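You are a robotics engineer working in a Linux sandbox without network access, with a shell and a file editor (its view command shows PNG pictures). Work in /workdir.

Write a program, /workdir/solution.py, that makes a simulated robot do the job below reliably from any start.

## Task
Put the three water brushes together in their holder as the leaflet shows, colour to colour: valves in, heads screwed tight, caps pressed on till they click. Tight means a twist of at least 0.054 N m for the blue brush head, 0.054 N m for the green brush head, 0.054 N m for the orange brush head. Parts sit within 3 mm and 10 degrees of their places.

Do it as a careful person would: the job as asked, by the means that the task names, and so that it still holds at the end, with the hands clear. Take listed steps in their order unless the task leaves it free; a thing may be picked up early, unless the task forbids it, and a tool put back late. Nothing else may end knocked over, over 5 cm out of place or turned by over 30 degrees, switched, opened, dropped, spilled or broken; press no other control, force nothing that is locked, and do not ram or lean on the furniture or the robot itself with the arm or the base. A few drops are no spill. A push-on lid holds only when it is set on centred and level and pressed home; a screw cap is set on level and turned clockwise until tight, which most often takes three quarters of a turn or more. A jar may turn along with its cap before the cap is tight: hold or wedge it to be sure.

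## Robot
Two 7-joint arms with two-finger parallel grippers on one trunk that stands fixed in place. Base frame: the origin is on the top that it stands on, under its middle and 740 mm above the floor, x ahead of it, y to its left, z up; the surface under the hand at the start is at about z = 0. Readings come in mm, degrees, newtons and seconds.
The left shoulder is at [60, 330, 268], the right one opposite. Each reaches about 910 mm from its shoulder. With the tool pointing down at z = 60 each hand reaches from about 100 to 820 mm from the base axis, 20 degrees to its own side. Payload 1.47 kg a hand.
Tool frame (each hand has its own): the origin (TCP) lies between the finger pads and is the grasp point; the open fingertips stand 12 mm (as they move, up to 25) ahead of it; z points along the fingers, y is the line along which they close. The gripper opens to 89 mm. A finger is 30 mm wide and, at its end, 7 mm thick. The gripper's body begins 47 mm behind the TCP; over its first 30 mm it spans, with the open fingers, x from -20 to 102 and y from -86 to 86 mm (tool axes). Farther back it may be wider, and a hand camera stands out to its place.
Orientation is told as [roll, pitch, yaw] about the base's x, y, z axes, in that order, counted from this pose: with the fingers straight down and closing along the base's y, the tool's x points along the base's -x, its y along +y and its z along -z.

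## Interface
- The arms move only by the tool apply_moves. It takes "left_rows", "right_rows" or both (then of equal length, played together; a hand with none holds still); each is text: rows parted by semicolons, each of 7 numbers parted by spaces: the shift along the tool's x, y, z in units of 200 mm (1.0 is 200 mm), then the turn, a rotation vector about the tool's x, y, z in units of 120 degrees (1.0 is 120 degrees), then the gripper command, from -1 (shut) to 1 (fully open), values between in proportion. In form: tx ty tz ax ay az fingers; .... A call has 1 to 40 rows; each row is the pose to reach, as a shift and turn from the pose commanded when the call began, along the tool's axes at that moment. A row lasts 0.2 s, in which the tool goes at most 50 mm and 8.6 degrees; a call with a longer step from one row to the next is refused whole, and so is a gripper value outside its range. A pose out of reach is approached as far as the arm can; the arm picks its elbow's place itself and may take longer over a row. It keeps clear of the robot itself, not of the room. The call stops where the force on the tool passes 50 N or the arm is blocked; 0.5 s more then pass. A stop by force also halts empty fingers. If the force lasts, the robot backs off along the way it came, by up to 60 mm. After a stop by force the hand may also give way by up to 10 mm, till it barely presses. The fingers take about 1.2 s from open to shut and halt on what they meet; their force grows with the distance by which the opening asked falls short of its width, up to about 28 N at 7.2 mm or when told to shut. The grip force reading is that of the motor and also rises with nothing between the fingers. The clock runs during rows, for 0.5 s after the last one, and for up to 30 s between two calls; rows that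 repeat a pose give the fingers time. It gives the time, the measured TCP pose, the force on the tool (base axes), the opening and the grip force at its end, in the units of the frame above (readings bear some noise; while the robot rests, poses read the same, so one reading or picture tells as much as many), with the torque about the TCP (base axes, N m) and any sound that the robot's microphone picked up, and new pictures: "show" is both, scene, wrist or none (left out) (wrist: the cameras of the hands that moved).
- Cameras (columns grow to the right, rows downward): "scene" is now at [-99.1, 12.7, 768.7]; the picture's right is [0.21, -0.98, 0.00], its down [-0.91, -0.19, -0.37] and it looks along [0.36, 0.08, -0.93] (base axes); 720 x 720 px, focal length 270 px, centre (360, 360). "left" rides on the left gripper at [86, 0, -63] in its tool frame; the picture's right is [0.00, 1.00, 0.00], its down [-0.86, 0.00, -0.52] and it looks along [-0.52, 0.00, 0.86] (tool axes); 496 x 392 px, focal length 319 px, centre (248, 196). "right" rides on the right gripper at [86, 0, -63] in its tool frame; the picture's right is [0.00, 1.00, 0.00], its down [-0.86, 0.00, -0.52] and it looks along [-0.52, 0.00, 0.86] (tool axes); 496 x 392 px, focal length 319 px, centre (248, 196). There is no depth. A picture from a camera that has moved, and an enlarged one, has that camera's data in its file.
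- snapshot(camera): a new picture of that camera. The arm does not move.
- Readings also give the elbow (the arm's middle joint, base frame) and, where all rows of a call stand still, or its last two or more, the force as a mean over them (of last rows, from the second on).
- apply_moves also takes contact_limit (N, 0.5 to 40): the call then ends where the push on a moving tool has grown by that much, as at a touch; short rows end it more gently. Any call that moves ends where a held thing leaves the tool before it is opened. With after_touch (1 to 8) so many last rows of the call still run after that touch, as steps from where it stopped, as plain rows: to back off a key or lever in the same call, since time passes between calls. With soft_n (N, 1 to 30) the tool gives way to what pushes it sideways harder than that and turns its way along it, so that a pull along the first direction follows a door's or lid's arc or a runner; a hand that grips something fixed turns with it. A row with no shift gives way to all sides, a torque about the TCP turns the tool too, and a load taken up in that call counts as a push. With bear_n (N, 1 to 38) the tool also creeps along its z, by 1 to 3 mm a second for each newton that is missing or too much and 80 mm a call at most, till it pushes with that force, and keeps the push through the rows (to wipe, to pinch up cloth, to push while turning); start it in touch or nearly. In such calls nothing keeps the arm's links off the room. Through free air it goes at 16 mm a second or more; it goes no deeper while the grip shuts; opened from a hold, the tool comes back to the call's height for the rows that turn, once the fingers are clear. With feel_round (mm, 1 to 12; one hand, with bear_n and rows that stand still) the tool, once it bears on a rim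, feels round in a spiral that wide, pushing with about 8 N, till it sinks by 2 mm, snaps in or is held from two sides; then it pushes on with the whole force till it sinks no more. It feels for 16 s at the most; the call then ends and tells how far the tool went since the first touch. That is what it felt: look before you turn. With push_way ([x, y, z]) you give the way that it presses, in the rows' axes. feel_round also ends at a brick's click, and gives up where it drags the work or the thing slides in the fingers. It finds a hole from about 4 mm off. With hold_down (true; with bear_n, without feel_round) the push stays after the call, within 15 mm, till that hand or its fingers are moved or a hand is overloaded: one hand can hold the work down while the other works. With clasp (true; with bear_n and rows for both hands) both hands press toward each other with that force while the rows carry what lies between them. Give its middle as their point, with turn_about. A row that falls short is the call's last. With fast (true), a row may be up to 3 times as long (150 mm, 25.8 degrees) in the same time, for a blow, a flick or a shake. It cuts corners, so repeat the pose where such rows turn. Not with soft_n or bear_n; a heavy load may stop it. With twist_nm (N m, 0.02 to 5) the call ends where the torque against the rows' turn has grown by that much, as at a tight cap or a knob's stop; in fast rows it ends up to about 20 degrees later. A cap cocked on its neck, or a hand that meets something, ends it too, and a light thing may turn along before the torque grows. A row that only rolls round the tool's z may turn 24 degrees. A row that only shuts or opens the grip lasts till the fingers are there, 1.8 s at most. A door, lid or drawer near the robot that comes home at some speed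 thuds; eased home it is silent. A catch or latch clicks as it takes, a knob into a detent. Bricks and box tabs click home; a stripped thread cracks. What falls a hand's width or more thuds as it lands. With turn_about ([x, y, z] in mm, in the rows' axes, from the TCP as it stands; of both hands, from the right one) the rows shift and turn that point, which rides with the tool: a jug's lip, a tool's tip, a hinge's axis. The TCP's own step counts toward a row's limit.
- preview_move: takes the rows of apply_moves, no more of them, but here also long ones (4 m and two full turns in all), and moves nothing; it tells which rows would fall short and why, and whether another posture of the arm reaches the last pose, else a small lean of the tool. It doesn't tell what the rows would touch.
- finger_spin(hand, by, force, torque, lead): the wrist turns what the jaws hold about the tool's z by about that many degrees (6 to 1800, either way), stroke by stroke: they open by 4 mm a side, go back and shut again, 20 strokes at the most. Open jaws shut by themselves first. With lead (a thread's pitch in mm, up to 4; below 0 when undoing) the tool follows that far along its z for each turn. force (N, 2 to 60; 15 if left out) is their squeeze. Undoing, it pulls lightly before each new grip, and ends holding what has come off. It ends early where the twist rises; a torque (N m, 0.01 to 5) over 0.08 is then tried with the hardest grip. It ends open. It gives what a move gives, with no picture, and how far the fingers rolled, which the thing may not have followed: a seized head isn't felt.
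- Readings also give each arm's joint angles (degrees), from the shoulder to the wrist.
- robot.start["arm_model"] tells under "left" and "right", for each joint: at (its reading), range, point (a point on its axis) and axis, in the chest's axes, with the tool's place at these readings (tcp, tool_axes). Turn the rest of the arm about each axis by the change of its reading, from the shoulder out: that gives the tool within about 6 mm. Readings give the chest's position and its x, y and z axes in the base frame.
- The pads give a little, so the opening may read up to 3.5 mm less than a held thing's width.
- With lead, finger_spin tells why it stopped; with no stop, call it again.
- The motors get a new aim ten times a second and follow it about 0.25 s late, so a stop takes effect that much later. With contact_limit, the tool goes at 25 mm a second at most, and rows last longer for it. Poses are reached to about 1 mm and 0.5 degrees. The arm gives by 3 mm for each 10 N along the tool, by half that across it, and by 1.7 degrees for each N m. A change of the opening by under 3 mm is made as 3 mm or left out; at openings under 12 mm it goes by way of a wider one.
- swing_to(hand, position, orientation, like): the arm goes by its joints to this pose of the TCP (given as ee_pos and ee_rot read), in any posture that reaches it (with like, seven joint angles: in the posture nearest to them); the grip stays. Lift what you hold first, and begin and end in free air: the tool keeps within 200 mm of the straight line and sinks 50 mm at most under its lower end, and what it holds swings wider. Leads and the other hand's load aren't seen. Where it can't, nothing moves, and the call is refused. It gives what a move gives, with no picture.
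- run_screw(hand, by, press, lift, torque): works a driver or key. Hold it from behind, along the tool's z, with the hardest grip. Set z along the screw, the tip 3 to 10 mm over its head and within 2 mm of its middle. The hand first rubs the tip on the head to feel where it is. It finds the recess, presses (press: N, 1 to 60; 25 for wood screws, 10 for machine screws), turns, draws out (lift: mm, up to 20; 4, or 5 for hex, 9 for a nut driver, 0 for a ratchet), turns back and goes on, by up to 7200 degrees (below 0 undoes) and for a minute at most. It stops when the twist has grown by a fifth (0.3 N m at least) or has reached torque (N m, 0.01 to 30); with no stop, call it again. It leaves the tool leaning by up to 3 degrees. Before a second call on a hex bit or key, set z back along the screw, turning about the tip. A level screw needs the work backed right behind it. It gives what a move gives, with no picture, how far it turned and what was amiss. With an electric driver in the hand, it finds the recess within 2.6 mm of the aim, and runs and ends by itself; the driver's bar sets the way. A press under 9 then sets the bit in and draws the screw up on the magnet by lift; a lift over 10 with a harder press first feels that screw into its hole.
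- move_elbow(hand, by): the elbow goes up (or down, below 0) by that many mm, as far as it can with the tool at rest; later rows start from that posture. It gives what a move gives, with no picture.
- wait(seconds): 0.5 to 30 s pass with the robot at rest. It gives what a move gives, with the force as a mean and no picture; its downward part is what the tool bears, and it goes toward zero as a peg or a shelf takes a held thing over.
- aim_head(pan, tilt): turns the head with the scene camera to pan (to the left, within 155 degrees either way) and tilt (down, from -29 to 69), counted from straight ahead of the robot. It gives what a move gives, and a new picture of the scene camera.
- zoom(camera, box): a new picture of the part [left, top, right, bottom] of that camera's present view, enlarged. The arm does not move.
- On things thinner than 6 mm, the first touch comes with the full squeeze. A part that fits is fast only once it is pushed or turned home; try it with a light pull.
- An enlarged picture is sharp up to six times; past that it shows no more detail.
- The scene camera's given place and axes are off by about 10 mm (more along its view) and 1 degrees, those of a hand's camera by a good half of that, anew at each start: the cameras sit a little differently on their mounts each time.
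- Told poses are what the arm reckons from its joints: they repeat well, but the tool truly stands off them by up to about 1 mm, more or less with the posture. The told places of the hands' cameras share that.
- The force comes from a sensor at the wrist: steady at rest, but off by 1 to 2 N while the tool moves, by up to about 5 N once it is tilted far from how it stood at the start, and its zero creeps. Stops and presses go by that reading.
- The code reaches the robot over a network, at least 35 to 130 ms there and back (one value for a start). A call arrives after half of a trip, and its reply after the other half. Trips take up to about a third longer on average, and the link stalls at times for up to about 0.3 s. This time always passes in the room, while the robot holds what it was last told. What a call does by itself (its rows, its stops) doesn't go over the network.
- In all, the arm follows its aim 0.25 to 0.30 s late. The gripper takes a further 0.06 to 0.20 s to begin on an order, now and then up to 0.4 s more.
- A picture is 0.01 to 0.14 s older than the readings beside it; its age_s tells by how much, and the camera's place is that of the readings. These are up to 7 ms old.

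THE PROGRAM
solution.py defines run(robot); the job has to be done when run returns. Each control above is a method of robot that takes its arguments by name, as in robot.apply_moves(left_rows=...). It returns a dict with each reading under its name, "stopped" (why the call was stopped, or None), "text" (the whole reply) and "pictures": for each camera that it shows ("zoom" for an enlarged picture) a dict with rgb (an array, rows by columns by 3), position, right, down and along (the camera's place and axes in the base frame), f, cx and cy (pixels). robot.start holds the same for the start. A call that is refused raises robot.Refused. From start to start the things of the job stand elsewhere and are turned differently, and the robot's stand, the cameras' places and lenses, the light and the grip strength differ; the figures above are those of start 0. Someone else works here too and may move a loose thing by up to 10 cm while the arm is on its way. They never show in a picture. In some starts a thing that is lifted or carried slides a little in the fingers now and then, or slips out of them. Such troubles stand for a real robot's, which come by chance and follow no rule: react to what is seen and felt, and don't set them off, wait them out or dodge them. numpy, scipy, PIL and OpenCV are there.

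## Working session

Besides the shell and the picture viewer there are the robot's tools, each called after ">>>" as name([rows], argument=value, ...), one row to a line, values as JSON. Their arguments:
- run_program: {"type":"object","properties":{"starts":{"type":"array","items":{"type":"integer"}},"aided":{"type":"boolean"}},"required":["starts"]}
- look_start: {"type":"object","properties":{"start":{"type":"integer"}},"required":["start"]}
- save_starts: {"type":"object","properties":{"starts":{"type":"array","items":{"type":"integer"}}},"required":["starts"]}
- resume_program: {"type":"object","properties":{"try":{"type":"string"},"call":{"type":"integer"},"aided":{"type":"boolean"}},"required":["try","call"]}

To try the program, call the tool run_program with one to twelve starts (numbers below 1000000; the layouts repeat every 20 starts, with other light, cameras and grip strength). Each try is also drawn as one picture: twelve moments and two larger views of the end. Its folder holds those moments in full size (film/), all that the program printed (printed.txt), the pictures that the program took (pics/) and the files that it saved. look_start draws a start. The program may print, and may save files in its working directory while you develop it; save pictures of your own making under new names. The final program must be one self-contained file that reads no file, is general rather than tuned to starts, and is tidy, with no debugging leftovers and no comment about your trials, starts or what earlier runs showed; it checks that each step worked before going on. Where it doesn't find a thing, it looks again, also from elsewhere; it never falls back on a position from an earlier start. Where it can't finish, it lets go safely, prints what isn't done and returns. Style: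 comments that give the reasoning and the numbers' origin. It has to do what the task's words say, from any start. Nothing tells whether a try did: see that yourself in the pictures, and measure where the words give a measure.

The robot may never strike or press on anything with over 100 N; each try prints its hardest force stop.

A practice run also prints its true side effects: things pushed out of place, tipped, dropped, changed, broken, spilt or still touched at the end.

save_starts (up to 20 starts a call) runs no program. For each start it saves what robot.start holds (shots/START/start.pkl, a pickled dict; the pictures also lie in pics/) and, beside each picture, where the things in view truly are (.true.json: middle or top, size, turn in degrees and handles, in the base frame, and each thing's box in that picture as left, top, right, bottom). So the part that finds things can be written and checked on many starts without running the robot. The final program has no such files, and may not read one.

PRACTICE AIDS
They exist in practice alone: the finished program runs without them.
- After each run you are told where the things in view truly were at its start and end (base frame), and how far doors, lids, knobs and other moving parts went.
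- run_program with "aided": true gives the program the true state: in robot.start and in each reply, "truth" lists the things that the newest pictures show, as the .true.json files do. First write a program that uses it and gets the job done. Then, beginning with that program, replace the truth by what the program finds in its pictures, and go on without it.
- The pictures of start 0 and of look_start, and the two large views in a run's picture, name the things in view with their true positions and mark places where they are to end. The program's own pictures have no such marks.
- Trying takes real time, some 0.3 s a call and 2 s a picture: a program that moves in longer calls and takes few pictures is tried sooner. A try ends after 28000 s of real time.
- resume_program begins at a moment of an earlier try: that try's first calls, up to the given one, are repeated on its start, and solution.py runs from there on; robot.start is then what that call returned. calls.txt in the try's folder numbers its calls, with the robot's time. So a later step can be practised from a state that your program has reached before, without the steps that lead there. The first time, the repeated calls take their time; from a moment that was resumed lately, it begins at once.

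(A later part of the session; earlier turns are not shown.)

```bash
cd /workdir; cat src/i_plan.py src/j_scout.py
```

```text
# ---------------------------------------------------------------------------------------------------
# Choosing how to grip a part and how to set it in
# ---------------------------------------------------------------------------------------------------

STAND_OFF = 55.0  # how far from a part the hand looks at it before it closes in

Hold = collections.namedtuple("Hold", "tool cost fit_to_set")
Grasp = collections.namedtuple("Grasp", "hand tool opening way posture cost")


@functools.lru_cache
def holds(kind):
    """Tool poses in a part's frame that have its axis between the pads, the hand on its +x side."""
    shape, found = shape_of(kind, COLOURS[0]), []
    (first, last), tip = shape.grip, fingertip(2 * shape.radius)
    pad_middle, pad_half = np.array([0, tip - PAD_LENGTH / 2]), np.array([PAD_HALF_WIDTH, PAD_LENGTH / 2]) - PAD_CORNER
    wanted = min(14, last - first - 0.8)  # the length of axis between the pads that holds a part straight
    axis = np.arange(-80, 80, 0.1)[:, None] * UP
    # The pads reach past the axis by depth: nearly to the table, half as far, or (standing parts) to their middle.
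    depths = {shape.radius - 1.3: 0.0, shape.radius / 2: 1.5, PAD_HALF_WIDTH: 0.0}
    for lean, side, depth in itertools.product(range(0, 181, 15), (1, -1), depths):
        tool = turn(y=lean) @ frame((0, 0, 0), -UP, (side, 0, 0))
        tool[0, 3] = PAD_CORNER - depth - (pad_middle @ tool[0, :3:2] - pad_half @ np.abs(tool[0, :3:2]))
        on_pad = corner_distance(np.abs(carry(inverse(tool), axis)[:, ::2] - pad_middle) - pad_half) < PAD_CORNER
        low, high = axis[on_pad, 2][[0, -1]]
        for inset in np.linspace(0.8, last - first - wanted, 1 + int(last - first) // 14):
            rise = first + inset - low if lean <= 90 else last - inset - high
            length = min(last, high + rise) - max(first, low + rise)
            # The own camera should see the part's lower end and its seat from the side, not from above.
            view = unit((shift(z=rise) @ tool @ CAMERA_MOUNT)[:3, 3] - first * UP)
            cost = depths[depth] + 3 * max(0, 1 - length / wanted) + 1.5 * view[2] ** 2
            found.append(Hold(shift(z=rise) @ tool, cost, lean <= 105 and (shape.square or abs(view[2]) < 0.9)))
    return found


def crowding(room, wanted):
    return 3 * np.maximum(0, 1 - room / wanted) ** 2


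def plan_setting(hand, part, hold, seat):
    """From which side to set a part, held like this, on its seat: (turn about the seat, posture, cost)."""
    world, shape = hand.world, part.shape
    turns = np.array([turn(z=angle) for angle in range(0, 360, 90 if shape.square else 20)])
    tools = seat @ turns @ hold
    load = gripper_balls(2 * shape.radius + 10)
    lift = shift(z=shape.sinks + 35)
    ways = np.stack([lift @ tools, tools, tools @ shift(z=-STAND_OFF / 2), tools @ shift(z=-STAND_OFF)], 1)
    large = world.clearance(carry_balls(ways, load[load[:, 3] > 4]), part).min(1)
    fingers = world.clearance(carry_balls(tools, gripper_balls(2 * shape.radius)), part)
    best = (None, None, np.inf)
    for k in np.flatnonzero((large > 3) & (fingers > 0.3)):
        posture, cost = hand.postures(ways[k], load)
        cost += crowding(large[k], 12)
        best = min(best, (turns[k], posture, cost), key=lambda option: option[2])
    return best


def clear_grasps(part, world, to_set):
    """The grasps for which the gripper has room, the cheapest first: (cost, hold, tool, opening, way)."""
    shape, options, chance = part.shape, [], np.random.default_rng(part.failures)
    usable = [k for k, hold in enumerate(holds(part.kind)) if hold.fit_to_set or not to_set]
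    rolls = np.array([turn(z=angle) for angle in range(0, 360, 90 if shape.square else 15)])
    index, tools = np.repeat(usable, len(rolls)), np.vstack([part.pose @ rolls @ holds(part.kind)[k].tool for k in usable])
    keep = (tools[:, 2, 2] < -0.45) & (np.abs(tools[:, 2, 1]) < 0.55)
    index, tools = index[keep], tools[keep]
    body = carry_balls(part.pose, shape.balls * (1, 1, 1, 0.8))
    bedded_in = world.clearance(body, part)  # below zero for a part that is stuck half way onto its seat
    # The hand closes in from above, within the plane of its pads, or else along its fingers.
    from_above = unit(UP - tools[:, 2, 1, None] * tools[:, :3, 1])
    for (play, price), (ways, toll) in itertools.product(((6, 0), (2.2, 1.2)), ((from_above, 0), (-tools[:, :3, 2], 0.5))):
        opening = 2 * (shape.radius + play)
        alive, room = np.arange(len(tools)), np.full(len(tools), np.inf)
        for back, least in ((0, 0.8), (8, 1.5), (22, 1.5), (38, 1.5), (STAND_OFF, 4)):
            balls = carry_balls(tools[alive], gripper_balls(opening))
            balls[..., :3] += back * ways[alive, None]
            # Large balls are drawn less exactly and ride farther from the camera's aim: 3 mm more for them.
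            balls[..., 3] += 3 * (balls[..., 3] > 6)
            gaps = world.clearance(balls, part)
            if back:
                room[alive] = np.minimum(room[alive], gaps)
                lifted = body[None].repeat(len(alive), 0)
                lifted[..., :3] += back * ways[alive, None]
                gaps[world.clearance(lifted, part) < min(bedded_in, 0) - 0.5] = 0
            alive = alive[gaps > least]
        for k in alive:
            cost = holds(part.kind)[index[k]].cost + price + toll + crowding(room[k], 7)
            cost += 5 * abs(tools[k, 2, 1]) + 8 * max(0, tools[k, 2, 2] + 0.65)
            cost += chance.uniform(0, 2 * part.failures)  # what has failed is not tried in just the same way
            options.append((cost, index[k], tools[k], opening, ways[k]))
    return sorted(options, key=lambda option: option[0])


def plan_grasp(part, hands, seat=None):
    """The best grasp of a part; with a seat, one in which it can be set there without gripping it anew."""
    settings, postures, best = {}, {}, None
    for cost, k, tool, opening, way in clear_grasps(part, hands[0].world, seat is not None):
        if best is not None and (cost + 1 > best.cost or len(postures) > 40):
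            break
        for hand in hands:
            # Grasps that differ by a few mm only are alike to the arm.
            key = (hand.name, *np.round(tool[:3, :3], 1).flat, *np.round(way, 1))
            if key not in postures:
                postures[key] = hand.postures([shift(*STAND_OFF * way) @ tool, tool], gripper_balls(opening))
            posture, total = postures[key][0], cost + postures[key][1]
            if seat is not None and total < (np.inf if best is None else best.cost):
                if (hand.name, k) not in settings:
                    settings[hand.name, k] = plan_setting(hand, part, holds(part.kind)[k].tool, seat)[2]
                total += settings[hand.name, k]
            if total < (np.inf if best is None else best.cost):
                best = Grasp(hand, inverse(part.pose) @ tool, opening, way, posture, total)
    return best


@contextlib.contextmanager
def imagined(part, place):
    """Plan as if a part were somewhere else."""
    real, part.pose = part.pose, place
    try:
        yield
    finally:
        part.pose = real


def plan_putting_aside(hand, part, hands):
    """Where to put a held part so that it can be gripped well: (its pose there, posture)."""
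    world, shape, hold = hand.world, part.shape, inverse(hand.in_hand)
    spots = np.array([(x, y, 0.0) for x in range(130, 500, 25) for y in range(-200, 450, 25)])
    # Free table at hand height is wanted, and some way off the holder, where the brushes will stand.
    space = np.minimum(world.distance(spots + 8 * UP, part, floor=False),
                       np.linalg.norm((spots - world.holder[:3, 3]) * (1, 0.6, 0), axis=1) - 55)
    merit = np.minimum(space, 100) - 0.05 * np.linalg.norm(spots - hand.tool[:3, 3], axis=1)
    upright = part.kind == "valve" and hold[2, 2] < -0.45
    load, options = gripper_balls(2 * shape.radius + 10), []
    for _ in range(5):
        foot = spots[merit.argmax()]
        merit[np.linalg.norm(spots - foot, axis=1) < 60] = -np.inf
        for yaw in range(0, 360, 45):
            place = resting_poses(shape, foot, [yaw])[1 if upright else 0]
            # Pads that reach past the part would meet the table first; the part then falls the last bit.
            place = shift(z=max(0, 1 - (carry_balls(place @ hold, load) @ (0, 0, 1, -1)).min())) @ place
            tools = [shift(z=STAND_OFF) @ place @ hold, place @ hold]
            room = world.clearance(carry_balls(shift(z=10) @ place @ hold, load), part)
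            if room > 8 and world.distance(carry(place, shape.balls[:, :3]), part, floor=False).min() > 30:
                posture, cost = hand.postures(tools, load)
                if posture is not None:
                    options.append((cost + 0.15 * np.abs(posture - hand.q).sum(), foot, yaw, place, posture))
        good = []
        for cost, foot, yaw, place, posture in sorted(options, key=lambda option: option[0])[:5]:
            with imagined(part, resting_poses(shape, foot, [yaw])[1 if upright else 0]):
                grasp = plan_grasp(part, hands, world.seat(part))
            if grasp is not None:
                good.append((grasp.cost + cost / 2, place, posture))
                if good[-1][0] < 2.5:
                    break
        if good:
            return min(good, key=lambda option: option[0])[1:]
        options = []
    raise Setback(f"there is no free place for the {part}")


def finger_room(shape, place, world, part):
    """How much room there is for the fingers on both sides of a lying part, at its best spot."""
    spots = np.linspace(shape.grip[0] + 4, shape.grip[1] - 4, 5)
    probes = [[(up, side * (shape.radius + out), z + along) for side in (-1, 1) for along in (-10, 0, 10)
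               for up, out in ((0, 5), (22, 9))] for z in spots]
    return world.distance(carry(place, probes), part, floor=False).min(1).max()


def plan_drag(part, hands):
    """How to draw a part out of a tight place with the shut fingertips on top of it.

    Drawn along its axis the part follows the fingers; drawn across, a round part rolls half as far.
    Gives the hand, its posture, the tool's pose on the part, the stroke, and the part's pose after it.
    """
    world, shape = hands[0].world, part.shape
    along = heading(part.yaw)
    across, load, options = np.cross(UP, along), gripper_balls(0), []
    crest = carry(part.pose, [np.mean(shape.grip) * UP])[0] + shape.radius * UP
    balls = carry_balls(part.pose, shape.balls)
    now = world.clearance(balls + (0, 0, 4, 0), part)
    for forth, aside in itertools.product((0, -20, 20, -40, 40), (0, -6, 6, -12, 12, -18, 18)):
        move = forth * along + aside * across
        path = [balls + (*(move * share + 4 * UP), 0) for share in (0.25, 0.5, 0.75, 1)]
        if not move.any() or world.clearance(np.vstack(path), part) < min(now, 1) - 0.5:
            continue
        gain = min(finger_room(shape, shift(*move) @ part.pose, world, part), 12) - 0.04 * np.linalg.norm(move)
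        rolled = 0 if shape.square else aside
        stroke = move + rolled * across
        for side, offset in itertools.product((1, -1), (0, -4, 4, -8, 8, -11, 11)):
            # The tips' end face is flat for 12 mm to either side; the part must stay under it while it rolls.
            if abs(offset + rolled) <= 11:
                tool = frame(crest + offset * across + fingertip(0) * UP, -UP, side * across)
                tools = np.array([shift(*stroke * share) @ tool for share in (0, 0.5, 1)])
                room = world.clearance(carry_balls(tools, load), part).min()
                if room > 1.5:
                    options.append((crowding(room, 5) + abs(offset + rolled / 2) / 20 - gain, tool, stroke, move))
    for _, tool, stroke, move in sorted(options, key=lambda option: option[0])[:30]:
        for hand in sorted(hands, key=lambda one: np.linalg.norm(one.arm.shoulder - crest)):
            posture, _ = hand.postures([shift(z=STAND_OFF) @ tool, tool, shift(*stroke) @ tool], load)
            if posture is not None:
                return hand, posture, tool, stroke, shift(*move) @ part.pose
    raise Setback(f"the fingers cannot get at the {part}")

# ---------------------------------------------------------------------------------------------------
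# Going round to look
# ---------------------------------------------------------------------------------------------------

# Where a camera stands (x, y, z) and the places (x, y) that it is aimed at. The first round covers the
# table within the arms' reach twice over; the second looks from nearer the robot and from the sides.
ROUNDS = ([((x, y, 410), [(440, y), (210, y)]) for x, y in ((380, 340), (370, 170), (370, 30), (380, -140))],
          [((x, y, 360), [(x + 190, y), (x - 60, y + aside)])
           for x, y, aside in ((290, 420, 20), (230, 210, 0), (230, 20, 0), (260, -200, -60))])
SEEN = 0.5  # a part that is there has 0.6 or more of its outline on edges, one that is not below 0.45


class Scout:
    """Keeps the map of the table and the poses of the loose parts up to date."""

    def __init__(self, world, hands):
        self.world, self.hands = world, hands

    def by_reach(self, point):
        """The hands, the one on that side first. The work lies about 100 mm left of the robot's middle."""
        return self.hands if point[1] > 100 else self.hands[::-1]

    def wide_pictures(self, stations):
        pictures = []
        for eye, aims in stations:
            hand = self.by_reach(eye)[0]
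            for aim in aims:
                posture, _ = hand.viewpoint(np.array(eye, float), (*aim, 0))
                if posture is not None:
                    hand.go_to(posture, FULL_OPENING)
                    pictures.append(hand.picture())
        return pictures

    def set_up(self, pictures):
        """Learn the table's tint and the cameras' true places, and find the holder."""
        world, own = self.world, [[p for p in pictures if p.hand is hand] for hand in self.hands]
        table = np.dstack([MAP_POINTS, np.zeros(MAP_SHAPE)])[50:210:4, 75:435:4]  # mostly bare, near the robot
        for hand, some in zip(self.hands, own):
            hand.table_tint = np.median(np.vstack([tint(p.sample(p.rgb, p.project(table)))[p.inside(p.project(table))]
                                                   for p in some]), 0)
            calibrate(hand, some)
        holder = find_fixture(PATCHES, 2 * HOLDER_HALF[2], pictures, world, range(0, 360, 6))
        if holder is not None:
            add_holder(world, holder)
            board = find_fixture(BOARD, BOARD_HALF[2], pictures, world, range(0, 180, 6))
            landmarks = [(outline_of(PATCHES), holder)] + [(outline_of(BOARD), board)] * (board is not None)
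            for hand, some in zip(self.hands, own):
                calibrate(hand, some, landmarks, world.hidden)
            add_holder(world, find_fixture(PATCHES, 2 * HOLDER_HALF[2], pictures, world, range(0, 360, 6)))

    def survey(self, wanted):
        """Map the table, check the known parts and find the lost ones; look from elsewhere for the wanted ones."""
        world, pictures = self.world, []
        for stations in ROUNDS:
            pictures += self.wide_pictures(stations)
            if world.holder is None:
                self.set_up(pictures)
            if world.holder is None:
                continue
            world.boxes = {name: box for name, box in world.boxes.items() if not name.startswith(("board", "peg"))}
            board = find_fixture(BOARD, BOARD_HALF[2], pictures, world, range(0, 180, 6))
            if board is not None:
                add_board(world, board, pictures)
            for part in world.parts:
                if part.pose is not None and not part.seated:
                    if fit_part(part, part.pose, pictures, world.hidden, (1, 1, 2), (2.5, 1.5))[1] < SEEN:
                        part.pose = None
            map_table(world, pictures)
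            self.find_lost(Search(pictures, world))
            map_clutter(world)
            if all(part.pose is not None for part in wanted):
                return
        raise Setback("the holder is not to be seen" if world.holder is None else
                      "not to be seen: " + ", ".join(str(part) for part in wanted if part.pose is None))

    def find_lost(self, search):
        """Give each lost part its likeliest place, then go and look closely; if it is not there, try the next."""
        held, choices = [hand.held for hand in self.hands], {}
        lost = [part for part in self.world.parts if part.pose is None and part not in held]
        for part in sorted(lost, key=lambda one: one.kind == "valve"):  # other parts have dark spots too
            choices[part] = []
            for score, foot, yaw in search.spots(part):
                place, support = best_pose(part, foot, yaw, search.pictures, self.world)
                choices[part].append((support + score / 2, place))
                if support > 0.7 and score > 0.55:
                    break
            choices[part].sort(key=lambda choice: -choice[0])
            part.pose = choices[part][0][1] if choices[part] else None
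        for part in sorted((one for one in lost if one.pose is not None), key=lambda one: -one.middle[1]):
            if self.inspect(part):
                continue
            first = carry(choices[part][0][1], [part.shape.length / 2 * UP])[0]
            for _, foot, yaw in [spot for spot in search.spots(part) if np.linalg.norm(spot[1] - first) > 20][:4]:
                part.pose, support = best_pose(part, foot, yaw, search.pictures, self.world)
                if support > 0.3 and self.inspect(part):
                    break
                part.pose = None

    def vantage(self, hands, middle, ways, sights, without=(), beside=None):
        """The hand and posture for a view of middle, or None. The ways to the eye are (vector, cost).

        Each of the sights, sets of points, should be mostly in view. Beside is a hand that stays where it is.
        """
        world, rated, best = self.world, [], (np.inf, None, None)
        screens, other = ([], np.zeros((0, 4))), None
        if beside is not None:
            screens, other = beside.screens(), beside.body()
            other = np.vstack([other + (0, 0, -30, 0), other + (0, 0, 30, 0)])  # it will still rise and sink
        for way, cost in ways:
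            eye = middle + way
            in_open = world.fixed_distance(np.linspace(middle + way / 3, eye, 8)).min() > 0 and world.distance(eye[None]) > 35
            if in_open and (other is None or gap_between(np.r_[eye, 30][None], other) > ARM_GAP):
                hidden = [world.blocked(points, eye, screens, without).mean() for points in sights]
                rated.append((cost + 12 * sum(share ** 2 for share in hidden), eye))
        for cost, eye in sorted(rated, key=lambda option: option[0])[:40]:
            for hand in hands:
                if cost + 2.5 < best[0] and np.linalg.norm(eye - hand.arm.shoulder) < 850:
                    posture, strain = hand.viewpoint(eye, middle, other)
                    best = min(best, (cost + strain, hand, posture), key=lambda option: option[0])
        return best[1:] if best[2] is not None else None

    def close_picture(self, around, ways, sights, without=()):
        middle = around.mean(0)
        view = self.vantage(self.by_reach(middle), middle, ways, sights, without)
        if view is None:
            raise Setback("no camera can be brought near")
        hand, posture = view
        hand.go_to(posture, FULL_OPENING)
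        return hand.picture(around)

    def post_observer(self, hand, sights, without):
        """Bring the other camera to where it sees what this hand's own cannot: how far off things are."""
        middle = np.vstack(sights).mean(0)
        sight_line = unit(middle - (hand.tool @ CAMERA_MOUNT)[:3, 3])
        ways = [(distance * direction(azimuth, rise), 10 * (direction(azimuth, rise) @ sight_line) ** 2 + distance / 200)
                for azimuth in range(0, 360, 15) for rise in (6, 16, 28, 42) for distance in (280, 360, 450)]
        view = self.vantage([hand.other], middle, [way for way in ways if way[1] < 9], sights, without, hand)
        with contextlib.suppress(Setback):
            if view is not None:
                hand.other.travel(view[1], FULL_OPENING)
                return True
        return False

    def inspect(self, part, doubt=0.0):
        """Look at a part from both ends and set its pose right; forget it if it is not within doubt mm of there."""
        world, middle, yaw = self.world, part.middle, part.yaw
        around = middle + (part.shape.length / 2 + 14 + doubt) * np.vstack([np.eye(3), -np.eye(3)])
        slants = ((40, 55, 0), (-40, 55, 0), (0, 62, 0.5), (40, 72, 1), (-40, 72, 1), (0, 85, 2))  # swing, rise, cost
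        pictures = [self.close_picture(around, [(260 * direction(yaw + side + swing, rise), cost) for swing, rise, cost in slants],
                                       [carry(part.pose, part.shape.balls[:, :3]) + 3 * UP]) for side in (0, 180)]
        feet = [middle] + [middle + doubt * heading(angle) for angle in range(0, 360, 60) if doubt]
        fits = [fit_part(part, part.pose, pictures, world.hidden, (3, 2, 8), (4, 2.5, 1.5, 1, 0.7))]
        for foot in feet:
            fits.append(best_pose(part, np.r_[foot[:2], world.ground(foot[:2])], yaw, pictures, world))
            if fits[-1][1] > 0.75:
                break
        place, support = likeliest(part, fits)
        part.pose = bedded(part.shape, place, world) if support > SEEN else None
        return support > SEEN
```

```bash
cd /workdir; cat src/k_job.py
```

```text
# ---------------------------------------------------------------------------------------------------
# The job
# ---------------------------------------------------------------------------------------------------

KINDS = ("barrel", "valve", "head", "cap")  # the leaflet's steps
FINE = (4, 2.5, 1.5, 1, 0.7)  # reaches of a fit in close pictures
THREAD_PITCH, THREAD_RISE = 1.5, 4.4  # a head stands this much higher before its three turns
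TIGHT = 0.12  # N m: twice what is asked, since the wrist reads to 0.01 only; a head bears 0.3
# For each kind: how far above its seat a part is surely in, and the step in which the mouth is searched for.
ENTRY = {"barrel": (20, 1.5), "valve": (5, 0.8), "head": (THREAD_RISE + 4, 1.0), "cap": (6, 1.2)}
# The camera judges depth (x) worse than sideways (y), so the search goes mainly along its line of sight.
SEARCH = ((0, 0), (1, 0), (-1, 0), (2, 0), (-2, 0), (0, 1), (0, -1), (3, 0), (-3, 0))


class Job:
    def __init__(self, robot):
        self.world, readings = World(), dict(robot.start)
        self.hands = [Hand(robot, name, readings, self.world) for name in ("left", "right")]
        self.hands[0].other, self.hands[1].other = self.hands[::-1]
        self.world.pedestals = [hand.arm.shoulder for hand in self.hands]
        for hand in self.hands:  # the walls are no nearer than where the arms are
            self.world.walls = np.maximum(self.world.walls, (hand.body()[:, :2] + hand.body()[:, 3:]).max(0) + 15)
        self.world.parts = [Part(kind, colour) for kind in KINDS for colour in COLOURS]
        self.scout = Scout(self.world, self.hands)
        self.finished, self.clicked = [], []

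    # Taking and putting down

    def look_before_touching(self, hand, part, posture, opening):
        """Bring a hand near a part and give the part's pose as that hand sees it, which is what its fingers need."""
        hand.go_to(posture, FULL_OPENING, sink=False)  # fingers less far apart would hide the part
        pictures = hand.look_both_ways(carry(part.pose, part.shape.bounds(9)))
        starts = [part.pose]
        if part.kind == "cap":  # its ends are much alike, and here they are seen best
            starts.append(part.pose @ shift(z=part.shape.length) @ turn(x=180))
        hidden = functools.partial(self.world.hidden, without=self.world.brush(part.colour) if part.middle[2] > 90 else ())
        fits = [fit_part(part, start, pictures, hidden, (2, 2, 3), FINE, slack=0.1) for start in starts]
        place, support = likeliest(part, fits)
        note(f"look {part}", support=[f[1] for f in fits], moved=(inverse(part.pose) @ place)[:3, 3], turned=rotation_vector(inverse(part.pose) @ place))
        if support < SEEN:
            part.pose, part.seated = None, False
            raise Setback(f"the {part} is not where it was")
        ends = [(0, 0, 0), (0, 0, part.shape.length)]
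        if np.linalg.norm(carry(place, ends) - carry(part.pose, ends), axis=1).max() > 6:
            part.pose = bedded(part.shape, place, self.world)
            raise Setback(f"the {part} lies otherwise than was planned for")
        hand.grip(opening)
        hand.glide(posture)
        return place

    def pick(self, part, grasp):
        hand, shape = grasp.hand, part.shape
        place = self.look_before_touching(hand, part, grasp.posture, grasp.opening)
        tool = place @ grasp.tool
        hand.way_out = shift(*STAND_OFF * grasp.way) @ tool
        hand.line(shift(*(shape.radius + 20) * grasp.way) @ tool, step=15, rest=1)
        if not hand.line(shift(*6 * grasp.way) @ tool, step=3, contact_limit=5):
            hand.line(tool, step=1.5, rest=1, contact_limit=5)
        if np.linalg.norm(hand.tool[:3, 3] - tool[:3, 3]) > 2.5:
            hand.back_out()
            self.scout.inspect(part, doubt=6)
            raise Setback(f"the fingers met something on their way to the {part}")
        hand.grip(0)
        if not -3.5 < hand.opening - 2 * shape.radius < 2.5:
            hand.grip(grasp.opening)
            hand.back_out()
            self.scout.inspect(part, doubt=6)
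            raise Setback(f"the fingers did not shut on the {part} as they should")
        # The pads have brought the part's axis into the plane between them.
        origin, axis = (inverse(hand.tool) @ place)[:3, [3, 2]].T * (1, 0, 1)
        hand.held, hand.in_hand, part.pose = part, frame(origin, axis, np.cross((0, 1, 0), axis)), None
        hand.back_out()

    def look_in_hand(self, hand, pictures):
        """Find how the held part sits now: it may have slid or turned in the plane between the pads.

        The hand's own camera lies in that plane, so it takes a second picture, from the side, to tell.
        """
        part, shape = hand.held, hand.held.shape
        start, pivot = hand.tool @ hand.in_hand, np.clip(inverse(hand.in_hand)[2, 3] - 15, *shape.grip)
        outline = outline_of(shape.pieces)
        spread = (3, 0.5, 3, 1, 8, 0.5) if len(pictures) > 1 else (0.02, 0.5, 1, 1, 0.05, 0.5)
        place, support = fit(outline, start, pictures, spread, FINE[1:], self.world.hidden, pivot, 0.02)
        if support < 0.6 and len(pictures) > 1:
            starts = [varied(start, (across, 0, along, 0, lean, 0), pivot)
                      for across, along in ((0, 0), (-5, 0), (5, 0), (0, -6), (0, 6)) for lean in (0, -15, 15)]
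            fits = [fit(outline, one, pictures, spread, (6,) + FINE, self.world.hidden, pivot, 0.02) for one in starts]
            place, support = max([(place, support + 0.03)] + fits, key=lambda found: found[1])
        change = inverse(start) @ place
        note(f"in hand {part}", n=len(pictures), support=support, moved=change[:3, 3], turned=rotation_vector(change))
        if support < 0.35:
            raise Setback(f"the {part} is not seen well in the fingers")
        hand.in_hand = inverse(hand.tool) @ place

    def release(self, hand, place):
        part, hand.held = hand.held, None
        part.pose = place
        hand.grip(2 * part.shape.radius + 10)

    def put_aside(self, hand):
        """Put the held part down on free table."""
        part = hand.held
        place, posture = plan_putting_aside(hand, part, self.hands)
        hand.go_to(posture)
        tool = place @ inverse(hand.in_hand)
        hand.way_out = shift(z=STAND_OFF) @ tool
        hand.line(shift(z=14) @ tool, step=15)
        hand.line(shift(z=-3) @ tool, step=1.2, contact_limit=4)
        self.release(hand, place)
        hand.back_out()
        self.scout.inspect(part, doubt=8)

    def drag(self, part):
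        """Draw a part away from what it lies against."""
        hand, posture, tool, stroke, after = plan_drag(part, self.hands)
        note(f"drag {part}", stroke=stroke)
        place = self.look_before_touching(hand, part, posture, 0)
        tool = shift(*carry(place, [part.shape.length / 2 * UP])[0] - part.middle) @ tool
        hand.way_out = shift(z=STAND_OFF) @ tool
        hand.line(shift(z=10) @ tool, step=15)
        if hand.line(shift(z=-5) @ tool, step=1.2, contact_limit=4) and hand.tool[2, 3] < tool[2, 3] + 4:
            hand.line(shift(z=-1.5) @ hand.tool)  # the arm gives 3 mm for 10 N, so this bears with 5 N
            hand.line(shift(*stroke) @ hand.tool, step=2, contact_limit=10)
            part.pose, hand.way_out = after, shift(z=STAND_OFF) @ hand.tool
        hand.back_out()
        self.scout.inspect(part, doubt=8)

    def free_up(self, part):
        """Move a part that cannot be gripped in a way fit for setting it in: one drag, or one carry."""
        grasp = plan_grasp(part, self.hands)
        if grasp is None:
            self.drag(part)
            return False
        self.pick(part, grasp)
        self.put_aside(grasp.hand)
        return True

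    def awkward_parts(self):
        """Go through the job in thought, to find the parts that will be out of reach when their turn comes."""
        awkward = []
        with contextlib.ExitStack() as thought:
            for part in self.world.parts:
                if part.pose is not None and plan_grasp(part, self.hands, self.world.seat(part)) is None:
                    awkward.append(part)
                thought.enter_context(imagined(part, self.world.seat(part)))
        return awkward

    # Setting in

    def look_at_stack(self, part, base, pictures, play):
        """The pose of the socket's floor under the brush that a part belongs to, which may be play mm off.

        The brush's seated parts are fitted as one body; before there are any, the holder's patches.
        """
        beneath = self.world.brush(part.colour)
        pieces = [(name, corners + one.shape.seat * UP) for one in beneath for name, corners in one.shape.pieces]
        patches = inverse(self.world.seat(Part("barrel", part.colour))) @ self.world.holder
        pieces = pieces or [(name, carry(patches, corners)) for name, corners in PATCHES]
        lean = play / 2 if beneath else 0.1  # the socket lets a barrel lean and turn a little
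        place, support = fit(outline_of(pieces), base, pictures, (play, play, play, lean, lean, 6 * lean),
                             (6,) * (play > 2) + FINE, functools.partial(self.world.hidden, without=beneath),
                             part.shape.mouth[2], 0.08)
        note(f"stack {part}", by=pictures[0].hand.name, support=support, moved=(carry(place, [part.shape.mouth]) - carry(base, [part.shape.mouth]))[0], turned=rotation_vector(inverse(base) @ place))
        if support < 0.35:
            raise Setback(f"the place for the {part} is not seen well")
        return place

    def line_up(self, hand, base, target, watched):
        """Measure the held part and its seat in the same pictures, so that the cameras' errors cancel."""
        part = hand.held
        around = np.vstack([carry(base, target), carry(hand.tool @ hand.in_hand, part.shape.bounds(9, 0, 40))])
        pictures = [hand.picture(around)]
        base = self.look_at_stack(part, base, pictures, 0.3)
        if watched:
            side = hand.other.picture(around)
            with contextlib.suppress(Setback):
                # The two arms' ideas of a place differ by about 2 mm; the seat tells by how much.
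                seen = self.look_at_stack(part, base, [side], 3)
                side.told = shift(*(base - seen)[:3] @ (*part.shape.mouth, 1)) @ side.told
                pictures.append(side)
        self.look_in_hand(hand, pictures)
        return base

    def set_in(self, hand):
        """Bring the held part over its seat, line it up by sight, lower it till it is in, and let go."""
        part, world, shape = hand.held, self.world, hand.held.shape
        spin, posture, _ = plan_setting(hand, part, inverse(hand.in_hand), world.seat(part))
        if posture is None:
            raise Setback(f"the {part} cannot be set in as it is held")
        hand.go_to(posture)
        base = world.seat(part) @ shift(z=-shape.seat)
        target = box_corners((28, 30, 0) if part.kind == "barrel" else (14, 14, 16)) + shape.mouth
        target[:, 2] -= 12 * (part.kind != "barrel")
        base = self.look_at_stack(part, base, hand.look_both_ways(carry(base, target)), 2)

        def tool_at(height, offset=(0, 0)):
            seat = pose(world.holder[:3, :3], carry(base, [shape.mouth])[0] - shape.sinks * UP)
            return seat @ spin @ shift(*offset, height) @ inverse(hand.in_hand)

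        hand.way_out = hand.tool
        hand.line(tool_at(shape.sinks + 20), step=10, contact_limit=5)
        sights = [carry(hand.tool @ hand.in_hand, shape.skin(0, 9 if part.kind == "valve" else 40)),
                  carry(base, (target - target.mean(0)) * 0.6 + target.mean(0))]
        watched = self.scout.post_observer(hand, sights, world.brush(part.colour))
        base = self.line_up(hand, base, target, watched)
        (sure, step), hand.heard = ENTRY[part.kind], ""
        for offset in step * np.array(SEARCH):
            hand.way_out = tool_at(shape.sinks + 35)
            hand.settle(tool_at(shape.sinks + 8, offset))
            base = self.line_up(hand, base, target, watched)
            hand.settle(tool_at(shape.sinks + 3, offset))
            hand.line(tool_at(-0.5, offset), step=1.3, contact_limit=4.5)
            height = hand.tool[2, 3] - tool_at(0)[2, 3]
            note(f"peck {part}", offset=offset, height=height, heard=hand.heard)
            if height < sure:
                break
        else:
            raise Setback(f"the {part} does not go in")
        if "snap" in hand.heard:
            self.clicked.append(part)
        hand.way_out, part.seated = hand.tool @ shift(z=-STAND_OFF), True
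        self.release(hand, world.seat(part) @ shift(z=THREAD_RISE * (part.kind == "head")))
        hand.back_out()

    def find_on_brush(self, part, seat, pictures):
        """The pose of a part that should be on its seat. If it is not, it counts as loose again."""
        shape = part.shape
        beneath = self.world.brush(part.colour) if part.kind != "valve" else [part]  # the neck hides a valve's stem
        hidden = functools.partial(self.world.hidden, without=beneath)
        fits = [fit_part(part, seat @ shift(z=z), pictures, hidden, (1, 3, 1.5), FINE, slack=0.1)
                for z in np.arange(0, shape.sinks + 3, 5)]
        # A long part's sides fit at any height, so a higher place has to fit clearly better.
        place, support = max(fits, key=lambda found: found[1] - 0.1 * (abs(found[0][2, 3] - part.pose[2, 3]) > 3))
        height = place[2, 3] - seat[2, 3]
        note(f"seated {part}", height=height, support=support, off=(inverse(seat) @ place)[:2, 3], tilt=tilt_of(place))
        if support < 0.35 or height > ENTRY[part.kind][0] + 2:
            part.pose, part.seated = place if support > SEEN else None, False
            raise Setback(f"the {part} has not stayed in its place")
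        return place

    def check_seated(self, part):
        """Measure from the side how high a part sits, against the holder's patches in the same picture."""
        world, seat = self.world, self.world.seat(part)
        top = carry(seat, part.shape.skin(part.shape.sinks if part.kind in ("barrel", "valve") else 0, np.inf))
        patches = carry(world.holder, np.vstack([corners for _, corners in PATCHES]))
        around = np.vstack([carry(seat, part.shape.bounds(15, part.shape.length - 18)), patches])
        ways = [(distance * direction(azimuth, rise), rise / 20)
                for azimuth in range(0, 360, 20) for rise in (20, 35) for distance in (280, 360)]
        picture = self.scout.close_picture(around, ways, [top, patches], world.brush(part.colour))
        holder, _ = fit(outline_of(PATCHES), world.holder, [picture], (2, 2, 2, 0.2, 0.2, 0.5), FINE, world.hidden)
        seat = holder @ inverse(world.holder) @ seat
        height = self.find_on_brush(part, seat, [picture])[2, 3] - seat[2, 3]
        if height > 3:
            raise Setback(f"the {part} stands {height:.0f} mm too high")

    # Making fast

    def from_above(self, part, tip_height, opening):
        """Bring a hand over a seated part, fingers down: the hand, and its pose with the tips at that height on it."""
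        options, load = [], gripper_balls(opening)
        for hand, yaw in itertools.product(self.hands, range(0, 360, 45)):
            tool = frame(carry(part.pose, [(tip_height + fingertip(opening)) * UP])[0], -UP, heading(yaw))
            posture, cost = hand.postures([shift(z=STAND_OFF) @ tool, tool], load)
            if posture is not None:
                cost += crowding(self.world.clearance(carry_balls(tool, load[load[:, 3] > 6])), 25)
                cost += 0.3 * posture[6] ** 2 + 0.1 * np.abs(posture - hand.q).sum()  # the wrist needs room to roll
                options.append((cost, hand, posture, tool))
        if not options:
            raise Setback("no hand can get above the holder")
        _, hand, posture, tool = min(options, key=lambda option: option[0])
        hand.go_to(posture, opening)
        place = self.find_on_brush(part, self.world.seat(part), hand.look_both_ways(carry(part.pose, part.shape.bounds(9))))
        tool = shift(*(place - part.pose)[:3] @ (0, 0, tip_height, 1)) @ tool
        hand.way_out = shift(z=STAND_OFF) @ tool
        return hand, tool

    def screw_tight(self, head):
        """Spin the head down its thread, then try it with a twist of its own."""
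        hand, tool = self.from_above(head, 7, 34)
        if hand.line(tool, step=6, rest=1, contact_limit=6):
            raise Setback(f"the fingers met something on their way to the {head}")
        try:
            for _ in range(5):
                hand.call("finger_spin", may_stop=True, hand=hand.name, by=1440, lead=THREAD_PITCH, torque=TIGHT)
                note("spun", rolled=hand.readings.get("fingers rolled"), z=hand.tool[2, 3] - tool[2, 3])
                if self.is_tight(hand, head):
                    break
            else:
                raise Setback(f"the {head} does not get tight")
        finally:
            hand.grip(34)
            hand.back_out()
        head.pose = self.world.seat(head)

    @staticmethod
    def is_tight(hand, head):
        """Clockwise is a positive roll. The barrel first turns by its play in the socket, about 11 degrees."""
        hand.grip(34)
        if hand.q[6] * hand.arm.axes_sign > np.radians(90):
            hand.line(hand.tool @ turn(z=-80))
        hand.grip(0)
        if abs(hand.opening - 2 * head.shape.radius) > 3.5:
            raise Setback(f"the {head} is not between the fingers")
        before = hand.read("torque")[2]
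        tight = hand.line(hand.tool @ turn(z=60), degrees=2, twist_nm=TIGHT)
        twist = abs(hand.read("torque")[2] - before)
        note("twist", twist=twist, tight=tight)
        hand.grip(34)
        return tight

    def press_home(self, cap):
        """Push on the cap with the shut fingertips, a step at a time, till it clicks."""
        hand, tool = self.from_above(cap, cap.shape.length, 0)
        hand.line(shift(z=7) @ tool, step=15, rest=2)
        idle, push, hand.heard = hand.read("contact_force")[2], 0.0, ""
        try:
            if not hand.line(shift(z=-5) @ tool, step=1, contact_limit=4):
                raise Setback(f"the {cap} is not felt on its brush")
            # Push fits take up to 35 N, and the robot stops by itself at 50 N.
            for _ in range(14):
                if "snap" in hand.heard or push > 39:
                    break
                hand.line(hand.tool @ shift(z=1.2), rest=2)
                push = hand.read("contact_force")[2] - idle
            note("press", push=push, heard=hand.heard)
        finally:
            hand.back_out()
        if "snap" not in hand.heard:
            raise Setback(f"the {cap} has not clicked")
        self.clicked.append(cap)

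    # The whole

    def recover(self):
        """After a setback: get the fingers out, and put down what they still hold."""
        for hand in self.hands:
            hand.back_out()
            if hand.held is not None:
                self.put_aside(hand)

    def persist(self, part, step, tries):
        """Repeat a step, which tells when it has reached its end; gives whether it has."""
        setbacks = 0
        for _ in range(tries + 8):
            try:
                self.recover()
                if step(part):
                    return True
            except Setback as setback:
                print(f"Setback: {setback}")
                part.failures += 1
                setbacks += 1
                if setbacks == tries:
                    break
        return False

    def make_room(self, part):
        if part.pose is None:
            self.scout.survey([part])
        return self.free_up(part)

    def mount(self, part):
        if not part.seated:
            if part.pose is None:
                self.scout.survey([part])
            grasp = plan_grasp(part, self.hands, self.world.seat(part))
            if grasp is None:
                self.free_up(part)
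                return False
            self.pick(part, grasp)
            self.set_in(grasp.hand)
        if part.kind == "head":
            self.screw_tight(part)
        if part.kind == "cap" and part not in self.clicked:
            self.press_home(part)
        self.check_seated(part)
        return True

    def assemble(self):
        parts = self.world.parts
        self.persist(parts[0], lambda _: self.scout.survey(parts) or True, 2)
        if self.world.holder is None:
            return
        # While no brush stands in the holder there is more room to move such parts.
        for part in self.awkward_parts():
            self.persist(part, self.make_room, 3)
        for k, part in enumerate(parts):
            beneath = parts[k - len(COLOURS)] if k >= len(COLOURS) else None
            if (beneath is None or beneath in self.finished) and self.persist(part, self.mount, 6):
                self.finished.append(part)
                print(f"Done: {part}")

    def leave(self):
        with contextlib.suppress(Setback):
            self.recover()
        for hand in self.hands:
            with contextlib.suppress(Setback):
                hand.park()


def run(robot):
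    job = Job(robot)
    try:
        job.assemble()
    finally:
        job.leave()
    missing = [str(part) for part in job.world.parts if part not in job.finished]
    print("Not done: " + ", ".join(missing) if missing else "All three brushes are put together.")
```

```bash
cd /workdir; cat dev/harness.py dev/ed.py dev/v.sh dev/cases.py dev/post.py dev/track.py; ls dev runs; df -h . | tail -1; nproc; free -m
```

```text
# ======== dev harness (not part of the final program) ========
import pickle as _pk, sys as _sys, time as _time, os as _os, traceback as _tb
_job = run
_fit0,_fits,_Picture0,_cases,_world=fit,[],Picture,[],[]
class Picture(_Picture0):
    def __init__(s,data,hand):
        _Picture0.__init__(s,data,hand); s.call=data.get('call'); s.tool=hand.tool; _world[:]=[hand.world]
def fit(outline,start,pictures,spread,reaches,hidden=None,pivot=0.0,slack=0.7):
    r=_fit0(outline,start,pictures,spread,reaches,hidden,pivot,slack)
    _fits.append(dict(model={n:c.cell_contents for n,c in zip(outline.__code__.co_freevars,outline.__closure__)},start=start,spread=spread,reaches=reaches,pivot=pivot,slack=slack,place=r[0],support=r[1],
        pics=[dict(call=p.call,hand=p.hand.name,err=p.hand.camera_error,tint=p.hand.table_tint,screens=p.screens,told=p.told,tool=p.tool) for p in pictures if len(pictures)<5]))
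    return r
def note(what,**kw):
    f=lambda v: np.round(v,2).tolist() if not isinstance(v,(str,bool,type(None))) else v
    print('*',what,' '.join(f'{k}={f(v)}' for k,v in kw.items()))
    if not _cases: _cases.append(open('cases.pkl','wb'))
    w=_world[0] if _world else None
    _pk.dump(dict(what=what,kw=kw,call=REC.n,fits=_fits[-12:],boxes=w and w.boxes,holder=w and w.holder,parts=w and [(p.kind,p.colour,p.pose,p.seated) for p in w.parts]),_cases[0]); _cases[0].flush(); _fits.clear()
def _short(v):
    if isinstance(v,str): return v if len(v)<60 else '%d rows, last %s'%(v.count(';')+1,v.split(';')[-1])
    if isinstance(v,(list,tuple)): return [round(x,1) for x in v]
    return v
class _Rec:
    def __init__(s,robot,replay=None):
        s._r=robot; s.Refused=robot.Refused; s.n=0; s.replay=replay or []; s.truth={}; s.f=open('calls.pkl','wb')
        s.start=s.replay[0][2] if s.replay else robot.start
        s._keep('start',{},s.start)
    def _keep(s,name,kw,rep):
        r=rep
        if isinstance(rep,dict):
            for t in rep.get('truth') or []: s.truth[t['name']]=t
            r=dict(rep); r['pictures']={k:{a:(cv2.imencode('.png',b)[1] if a=='rgb' else b) for a,b in p.items()} for k,p in (rep.get('pictures') or {}).items()}
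        _pk.dump((name,kw,r),s.f); s.f.flush()
    def __getattr__(s,name):
        def f(**kw):
            s.n+=1
            try:
                if s.n<len(s.replay):
                    nm,k0,rep=s.replay[s.n]
                    if nm!=name: print('REPLAY MISMATCH',s.n,nm,name); raise SystemExit
                    if isinstance(rep,str): raise s.Refused(rep)
                else: rep=getattr(s._r,name)(**kw)
            except s.Refused as e:
                s._keep(name,kw,str(e)); print('  #%d %s REFUSED %s'%(s.n,name,e)); raise
            for p in (rep.get('pictures') or {}).values(): p['call']=s.n
            s._keep(name,kw,rep)
            h=kw.get('hand') or kw.get('camera') or ('left' if 'left_rows' in kw else 'right')
            if name in('snapshot','zoom'): print('  #%d %s %s'%(s.n,name,h))
            else:
                extra=[l for l in rep['text'].split('\n') if not l.startswith(('stopped','t:','left_','right_','chest','left joints','right joints','head pan','truth'))]
                print('  #%d t%.0f %s %s'%(s.n,rep['t'],name[:6],h[0]),rep[h+'_ee_pos'],rep[h+'_ee_rot'],'F',rep[h+'_contact_force'],'Tz',rep[h+'_torque'][2],'w',rep[h+'_grip_width'],'q',[round(x) for x in rep[h+'_joint angles']],
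                      {k:_short(v) for k,v in kw.items() if k not in('hand','position','orientation','left_rows','right_rows','push_way')} or '',(rep['stopped'] or '')[:140],extra or '')
            return rep
        return f
def load_calls(path,upto=None):
    out=[]
    with open(path,'rb') as f:
        while upto is None or len(out)<=upto:
            try: c=_pk.load(f)
            except Exception: break
            if isinstance(c[2],dict):
                for p in c[2]['pictures'].values(): p['rgb']=cv2.imdecode(p['rgb'],1)
            out.append(c)
    return out
def run(robot):
    out=_sys.stdout; _sys.stdout=open('log.txt','w',buffering=1); t0=_time.process_time()
    global REC
    REC=_Rec(robot,load_calls(*REPLAY) if REPLAY else None)
    try: _job(REC)
    except Exception: _tb.print_exc(file=_sys.stdout)
    import resource; print('cpu',round(_time.process_time()-t0),'MB',resource.getrusage(0).ru_maxrss//1024); _sys.stdout.flush()
    out.write(''.join([l for l in open('log.txt') if not l.startswith(('  ','*','Done'))][-4:])[-400:]); _sys.stdout=out
def sub(fn,a,b,n=1):
    s=open(fn).read(); assert s.count(a)>=1,(fn,a[:60]); assert n!=1 or s.count(a)==1,(fn,'many',a[:60]); open(fn,'w').write(s.replace(a,b))
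def between(fn,a,b,new):
    s=open(fn).read(); i=s.index(a); j=s.index(b,i) if b else len(s); open(fn,'w').write(s[:i]+new+s[j:])
A,B,C,D,E,F,G,H,I,S,J=['/workdir/src/'+n+'.py' for n in 'a_head b_geom c_arm d_world e_shapes f_picture g_see h_hand i_plan j_scout k_job'.split()]
#!/bin/bash
# v.sh RUNGLOB : notes only, compact
for d in /workdir/runs/$1; do echo "== $(basename $d)"; grep -v '^  #' $d/log.txt | sed 's/ of the//; s/ brush//; s/support=/s=/; s/moved=/m=/; s/turned=/t=/; s/, /,/g' | uniq | cut -c1-${2:-150}; done
exec(open('/workdir/dev/data.py').read())
import types
class Run:
    def __init__(s,name):
        s.dir=glob.glob(f'/workdir/runs/{name}')[0]; s.calls=[]; s.cases=[]
        for fn,out in (('calls.pkl',s.calls),('cases.pkl',s.cases)):
            with open(f'{s.dir}/{fn}','rb') as f:
                while True:
                    try: out.append(pickle.load(f))
                    except Exception: break
    def picture(s,d):
        p=dict(list(s.calls[d['call']][2]['pictures'].values())[0]); p['rgb']=cv2.imdecode(p['rgb'],1)
        q=Picture(p,types.SimpleNamespace(name=d['hand'],camera_error=d['err'],table_tint=d['tint'],opening=0,screens=lambda own=0:d['screens'],other=types.SimpleNamespace(screens=lambda:([],np.zeros((0,4)))))); q.told=d['told']; q.tool=d['tool']; q.call=d['call']
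        return q
    def world(s,c):
        w=World(); w.boxes,w.holder=c['boxes'],c['holder']; w.floor=0
        for k,col,pose_,seated in c['parts']:
            p=Part(k,col); p.pose,p.seated=pose_,seated; w.parts.append(p)
        return w
    def truth(s,call): return s.calls[call][2].get('truth')
def drawn(p,model,place,hidden=None,text='',size=(372,294)):
    im=p.rgb.clip(0,255).astype(np.uint8).copy()
    sg=Sighting(outline_of(**model),place,p,0.5,hidden)
    for _,pts,_ in outline_of(**model)(place,p):
        for a in p.project(carry(place,pts)): cv2.circle(im,(int(round(a[0])),int(round(a[1]))),1,(255,255,0),-1)
    for a,u in zip(p.project(carry(place,sg.points)),sg.sure/(1+(sg.misses(place)/1.5)**4) if len(sg.sure) else []): cv2.circle(im,(int(round(a[0])),int(round(a[1]))),1,(0,255,255) if u>.5 else (255,0,255),-1)
    cv2.putText(im,text,(4,18),0,0.6,(255,255,255),3);cv2.putText(im,text,(4,18),0,0.6,(0,0,0),1)
    return cv2.resize(im,size,interpolation=cv2.INTER_AREA)
def show(run,c,which=None,n=None,size=(372,294)):
    f=max(c['fits'],key=lambda f:f['support']) if which is None else c['fits'][which]; w=run.world(c); col=[x for x in COLOURS if x in c['what']]
    return [drawn(run.picture(d),f['model'],f['place'],functools.partial(w.hidden,without=w.brush(col[0]) if col and 'in hand' not in c['what'] else ()),f"{c['call']} {c['what'].replace('of the ','')[:26]} {f['support']:.2f}",size) for d in f['pics'][:n]]
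if __name__=='__main__' and os.sys.argv[0].endswith('cases.py'):
    import sys,re
    run=Run(sys.argv[1]); a,b=(int(sys.argv[3]),int(sys.argv[4])) if len(sys.argv)>4 else (0,9999); n=int(sys.argv[5]) if len(sys.argv)>5 else None
    ims=[im for c in run.cases if re.search(sys.argv[2],c['what']) and a<=c['call']<=b and c['fits'] for im in show(run,c,n=n)]
    sheet(ims[:20],4); print(len(ims))
# postures asked vs reached, with model gaps
exec(open('/workdir/dev/data.py').read())
import sys
for d in sorted(glob.glob('/workdir/runs/'+sys.argv[1])):
    f=open(d+'/calls.pkl','rb'); C=[]
    while True:
        try: C.append(pickle.load(f))
        except Exception: break
    rd,world,H=rig(C[0][2]); errs=[]
    def gaps(h,q):
        b=h.body(q); o=h.other.body(); t,up,lo=h.arm.balls(q[None]); g=carry_balls(t,thinned(h.load()))
        m=world.box_distance(b[:,:3])-b[:,3]
        return dict(other=round(float(gap_between(b,o))),mast=(round(m.min()),int(m.argmin())),g_up=round(gap_between(g,up)[0]),lo_up=round(gap_between(lo[:,-6:],up)[0]),g_lo=round(gap_between(g[:,g[0,:,3]<40],lo[:,:10])[0]))
    for i,(n,k,r) in enumerate(C):
        if n=='swing_to':
            h=H[k['hand']]; like=np.array(k['like'])
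            if isinstance(r,str): print(d[-12:],i,'refused',h.name,like.round(),np.round(k['position']),gaps(h,np.radians(like)))
            else:
                q=np.array(r[h.name+'_joint angles']); e=np.abs(q-like); errs.append(e.max())
                if e[[1,3,5]].max()>8 or e.max()>30: print(d[-12:],i,'other posture',h.name,like.round(),q.round(),gaps(h,np.radians(like)))
        if isinstance(r,dict):
            rd.update(r)
            if 'out of reach' in r['text']: h=H[k.get('hand') or ('left' if 'left_rows' in k else 'right')]; print(d[-12:],i,'short',[l for l in r['text'].split('\n') if 'out of reach' in l][0][-90:],np.degrees(h.q).round(),gaps(h,h.q))
    print(d[-12:],len(errs),np.percentile(errs,[50,90,99]).round(1))
exec(open('/workdir/dev/data.py').read())
import sys
rows=[]
for d in sorted(glob.glob('/workdir/runs/01[56]*')):
    f=open(d+'/calls.pkl','rb'); C=[]
    while True:
        try: C.append(pickle.load(f))
        except Exception: break
    rd,world,H=rig(C[0][2]); cmd={n:None for n in H}
    for i,(n,k,r) in enumerate(C):
        if not isinstance(r,dict): continue
        if n in('swing_to','apply_moves','finger_spin'):
            h=H[k.get('hand') or ('left' if 'left_rows' in k else 'right')]; q0=h.q; t0=h.tool; rd.update(r); c0=cmd[h.name]
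            if n=='swing_to': cmd[h.name]=pose(Rotation.from_euler('xyz',k['orientation'],degrees=True).as_matrix()@TOOL_DOWN,k['position'])
            elif n=='finger_spin' or 'out of reach' in r['text']: cmd[h.name]=None
            elif r['stopped']: cmd[h.name]=h.tool; continue
            elif c0 is not None:
                v=np.array(k[h.name+'_rows'].split(';')[-1].split(),float); cmd[h.name]=c0@pose(Rotation.from_rotvec(v[3:6]*120,degrees=True).as_matrix(),v[:3]*200)
                c=cmd[h.name]; e=np.r_[h.tool[:3,3]-c[:3,3],rotation_vector(h.tool@inverse(c))]
                _,pts,ax=h.arm.forward(h.q[None]); Jm=np.hstack([np.cross(ax[0],h.tool[:3,3]-pts[0]),np.degrees(ax[0])])
                rows.append(dict(run=d[-10:],i=i,h=h.name,e=e,dq=np.degrees(h.q-q0),J=Jm,move=c[:3,3]-c0[:3,3],e0=t0[:3,3]-c0[:3,3],n=k[h.name+'_rows'].count(';')+1,q=h.q))
        else: rd.update(r)
pickle.dump(rows,open('/tmp/track.pkl','wb'))
for r in rows:
    if r['run']=='016_start3' and 215<r['i']<233 or r['run']=='016_start3' and 443<r['i']<460: print(r['i'],r['h'][0],r['n'],'move',r['move'],'e',r['e'],'dq',r['dq'].round(1))
for run in sorted({r['run'] for r in rows}):
  for hn in('left','right'):
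    R=[r for r in rows if r['run']==run and r['h']==hn and np.abs(r['dq']).min()>0.25 and np.abs(r['e']).max()<4]
    if len(R)<12: continue
    X=np.vstack([np.radians(r['J'].T*np.sign(r['dq'])) for r in R]); y=np.concatenate([r['e'] for r in R]); W=np.tile([1,1,1,3,3,3],len(R))
    b=np.linalg.lstsq(X*W[:,None],y*W,rcond=None)[0]; print(run,hn,len(R),b,'rms',y.reshape(-1,6).std(0),(y-X@b).reshape(-1,6).std(0))
dev:
ba.py
cases.py
data.py
e1.py
e2.py
e3.py
e4.py
e5.py
e6.py
e7.py
e8.py
ed.py
fing.py
harness.py
kin.py
lib0.py
mont.py
ortho.py
post.py
replay.py
s1.py
sheet.py
show.py
t1.py
t10.py
t10b.py
t11.py
t12.py
t13.py
t14.py
t15.py
t16.py
t17.py
t2.py
t3.py
t4.py
t5.py
t6.py
t7.py
t8.py
t9.py
track.py
v.sh

runs:
002_start1
003_start17
004_start17
005_start17
006_start17
007_start17
008_start17
009_start17
010_start17
011_start17
012_start0
013_start0
013_start1
013_start2
013_start3
013_start4
013_start5
013_start6
013_start7
013_start8
013_start9
014_start10
014_start11
014_start12
014_start13
014_start14
014_start15
014_start16
014_start17
014_start18
014_start19
015_start3
016_start0
016_start3
016_start4
016_start5
/dev/vda        252G  2.4G   79G   3% /
2
               total        used        free      shared  buff/cache   available
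Mem:            3984         355        3437          13         415        3629
Swap:              0           0           0
```

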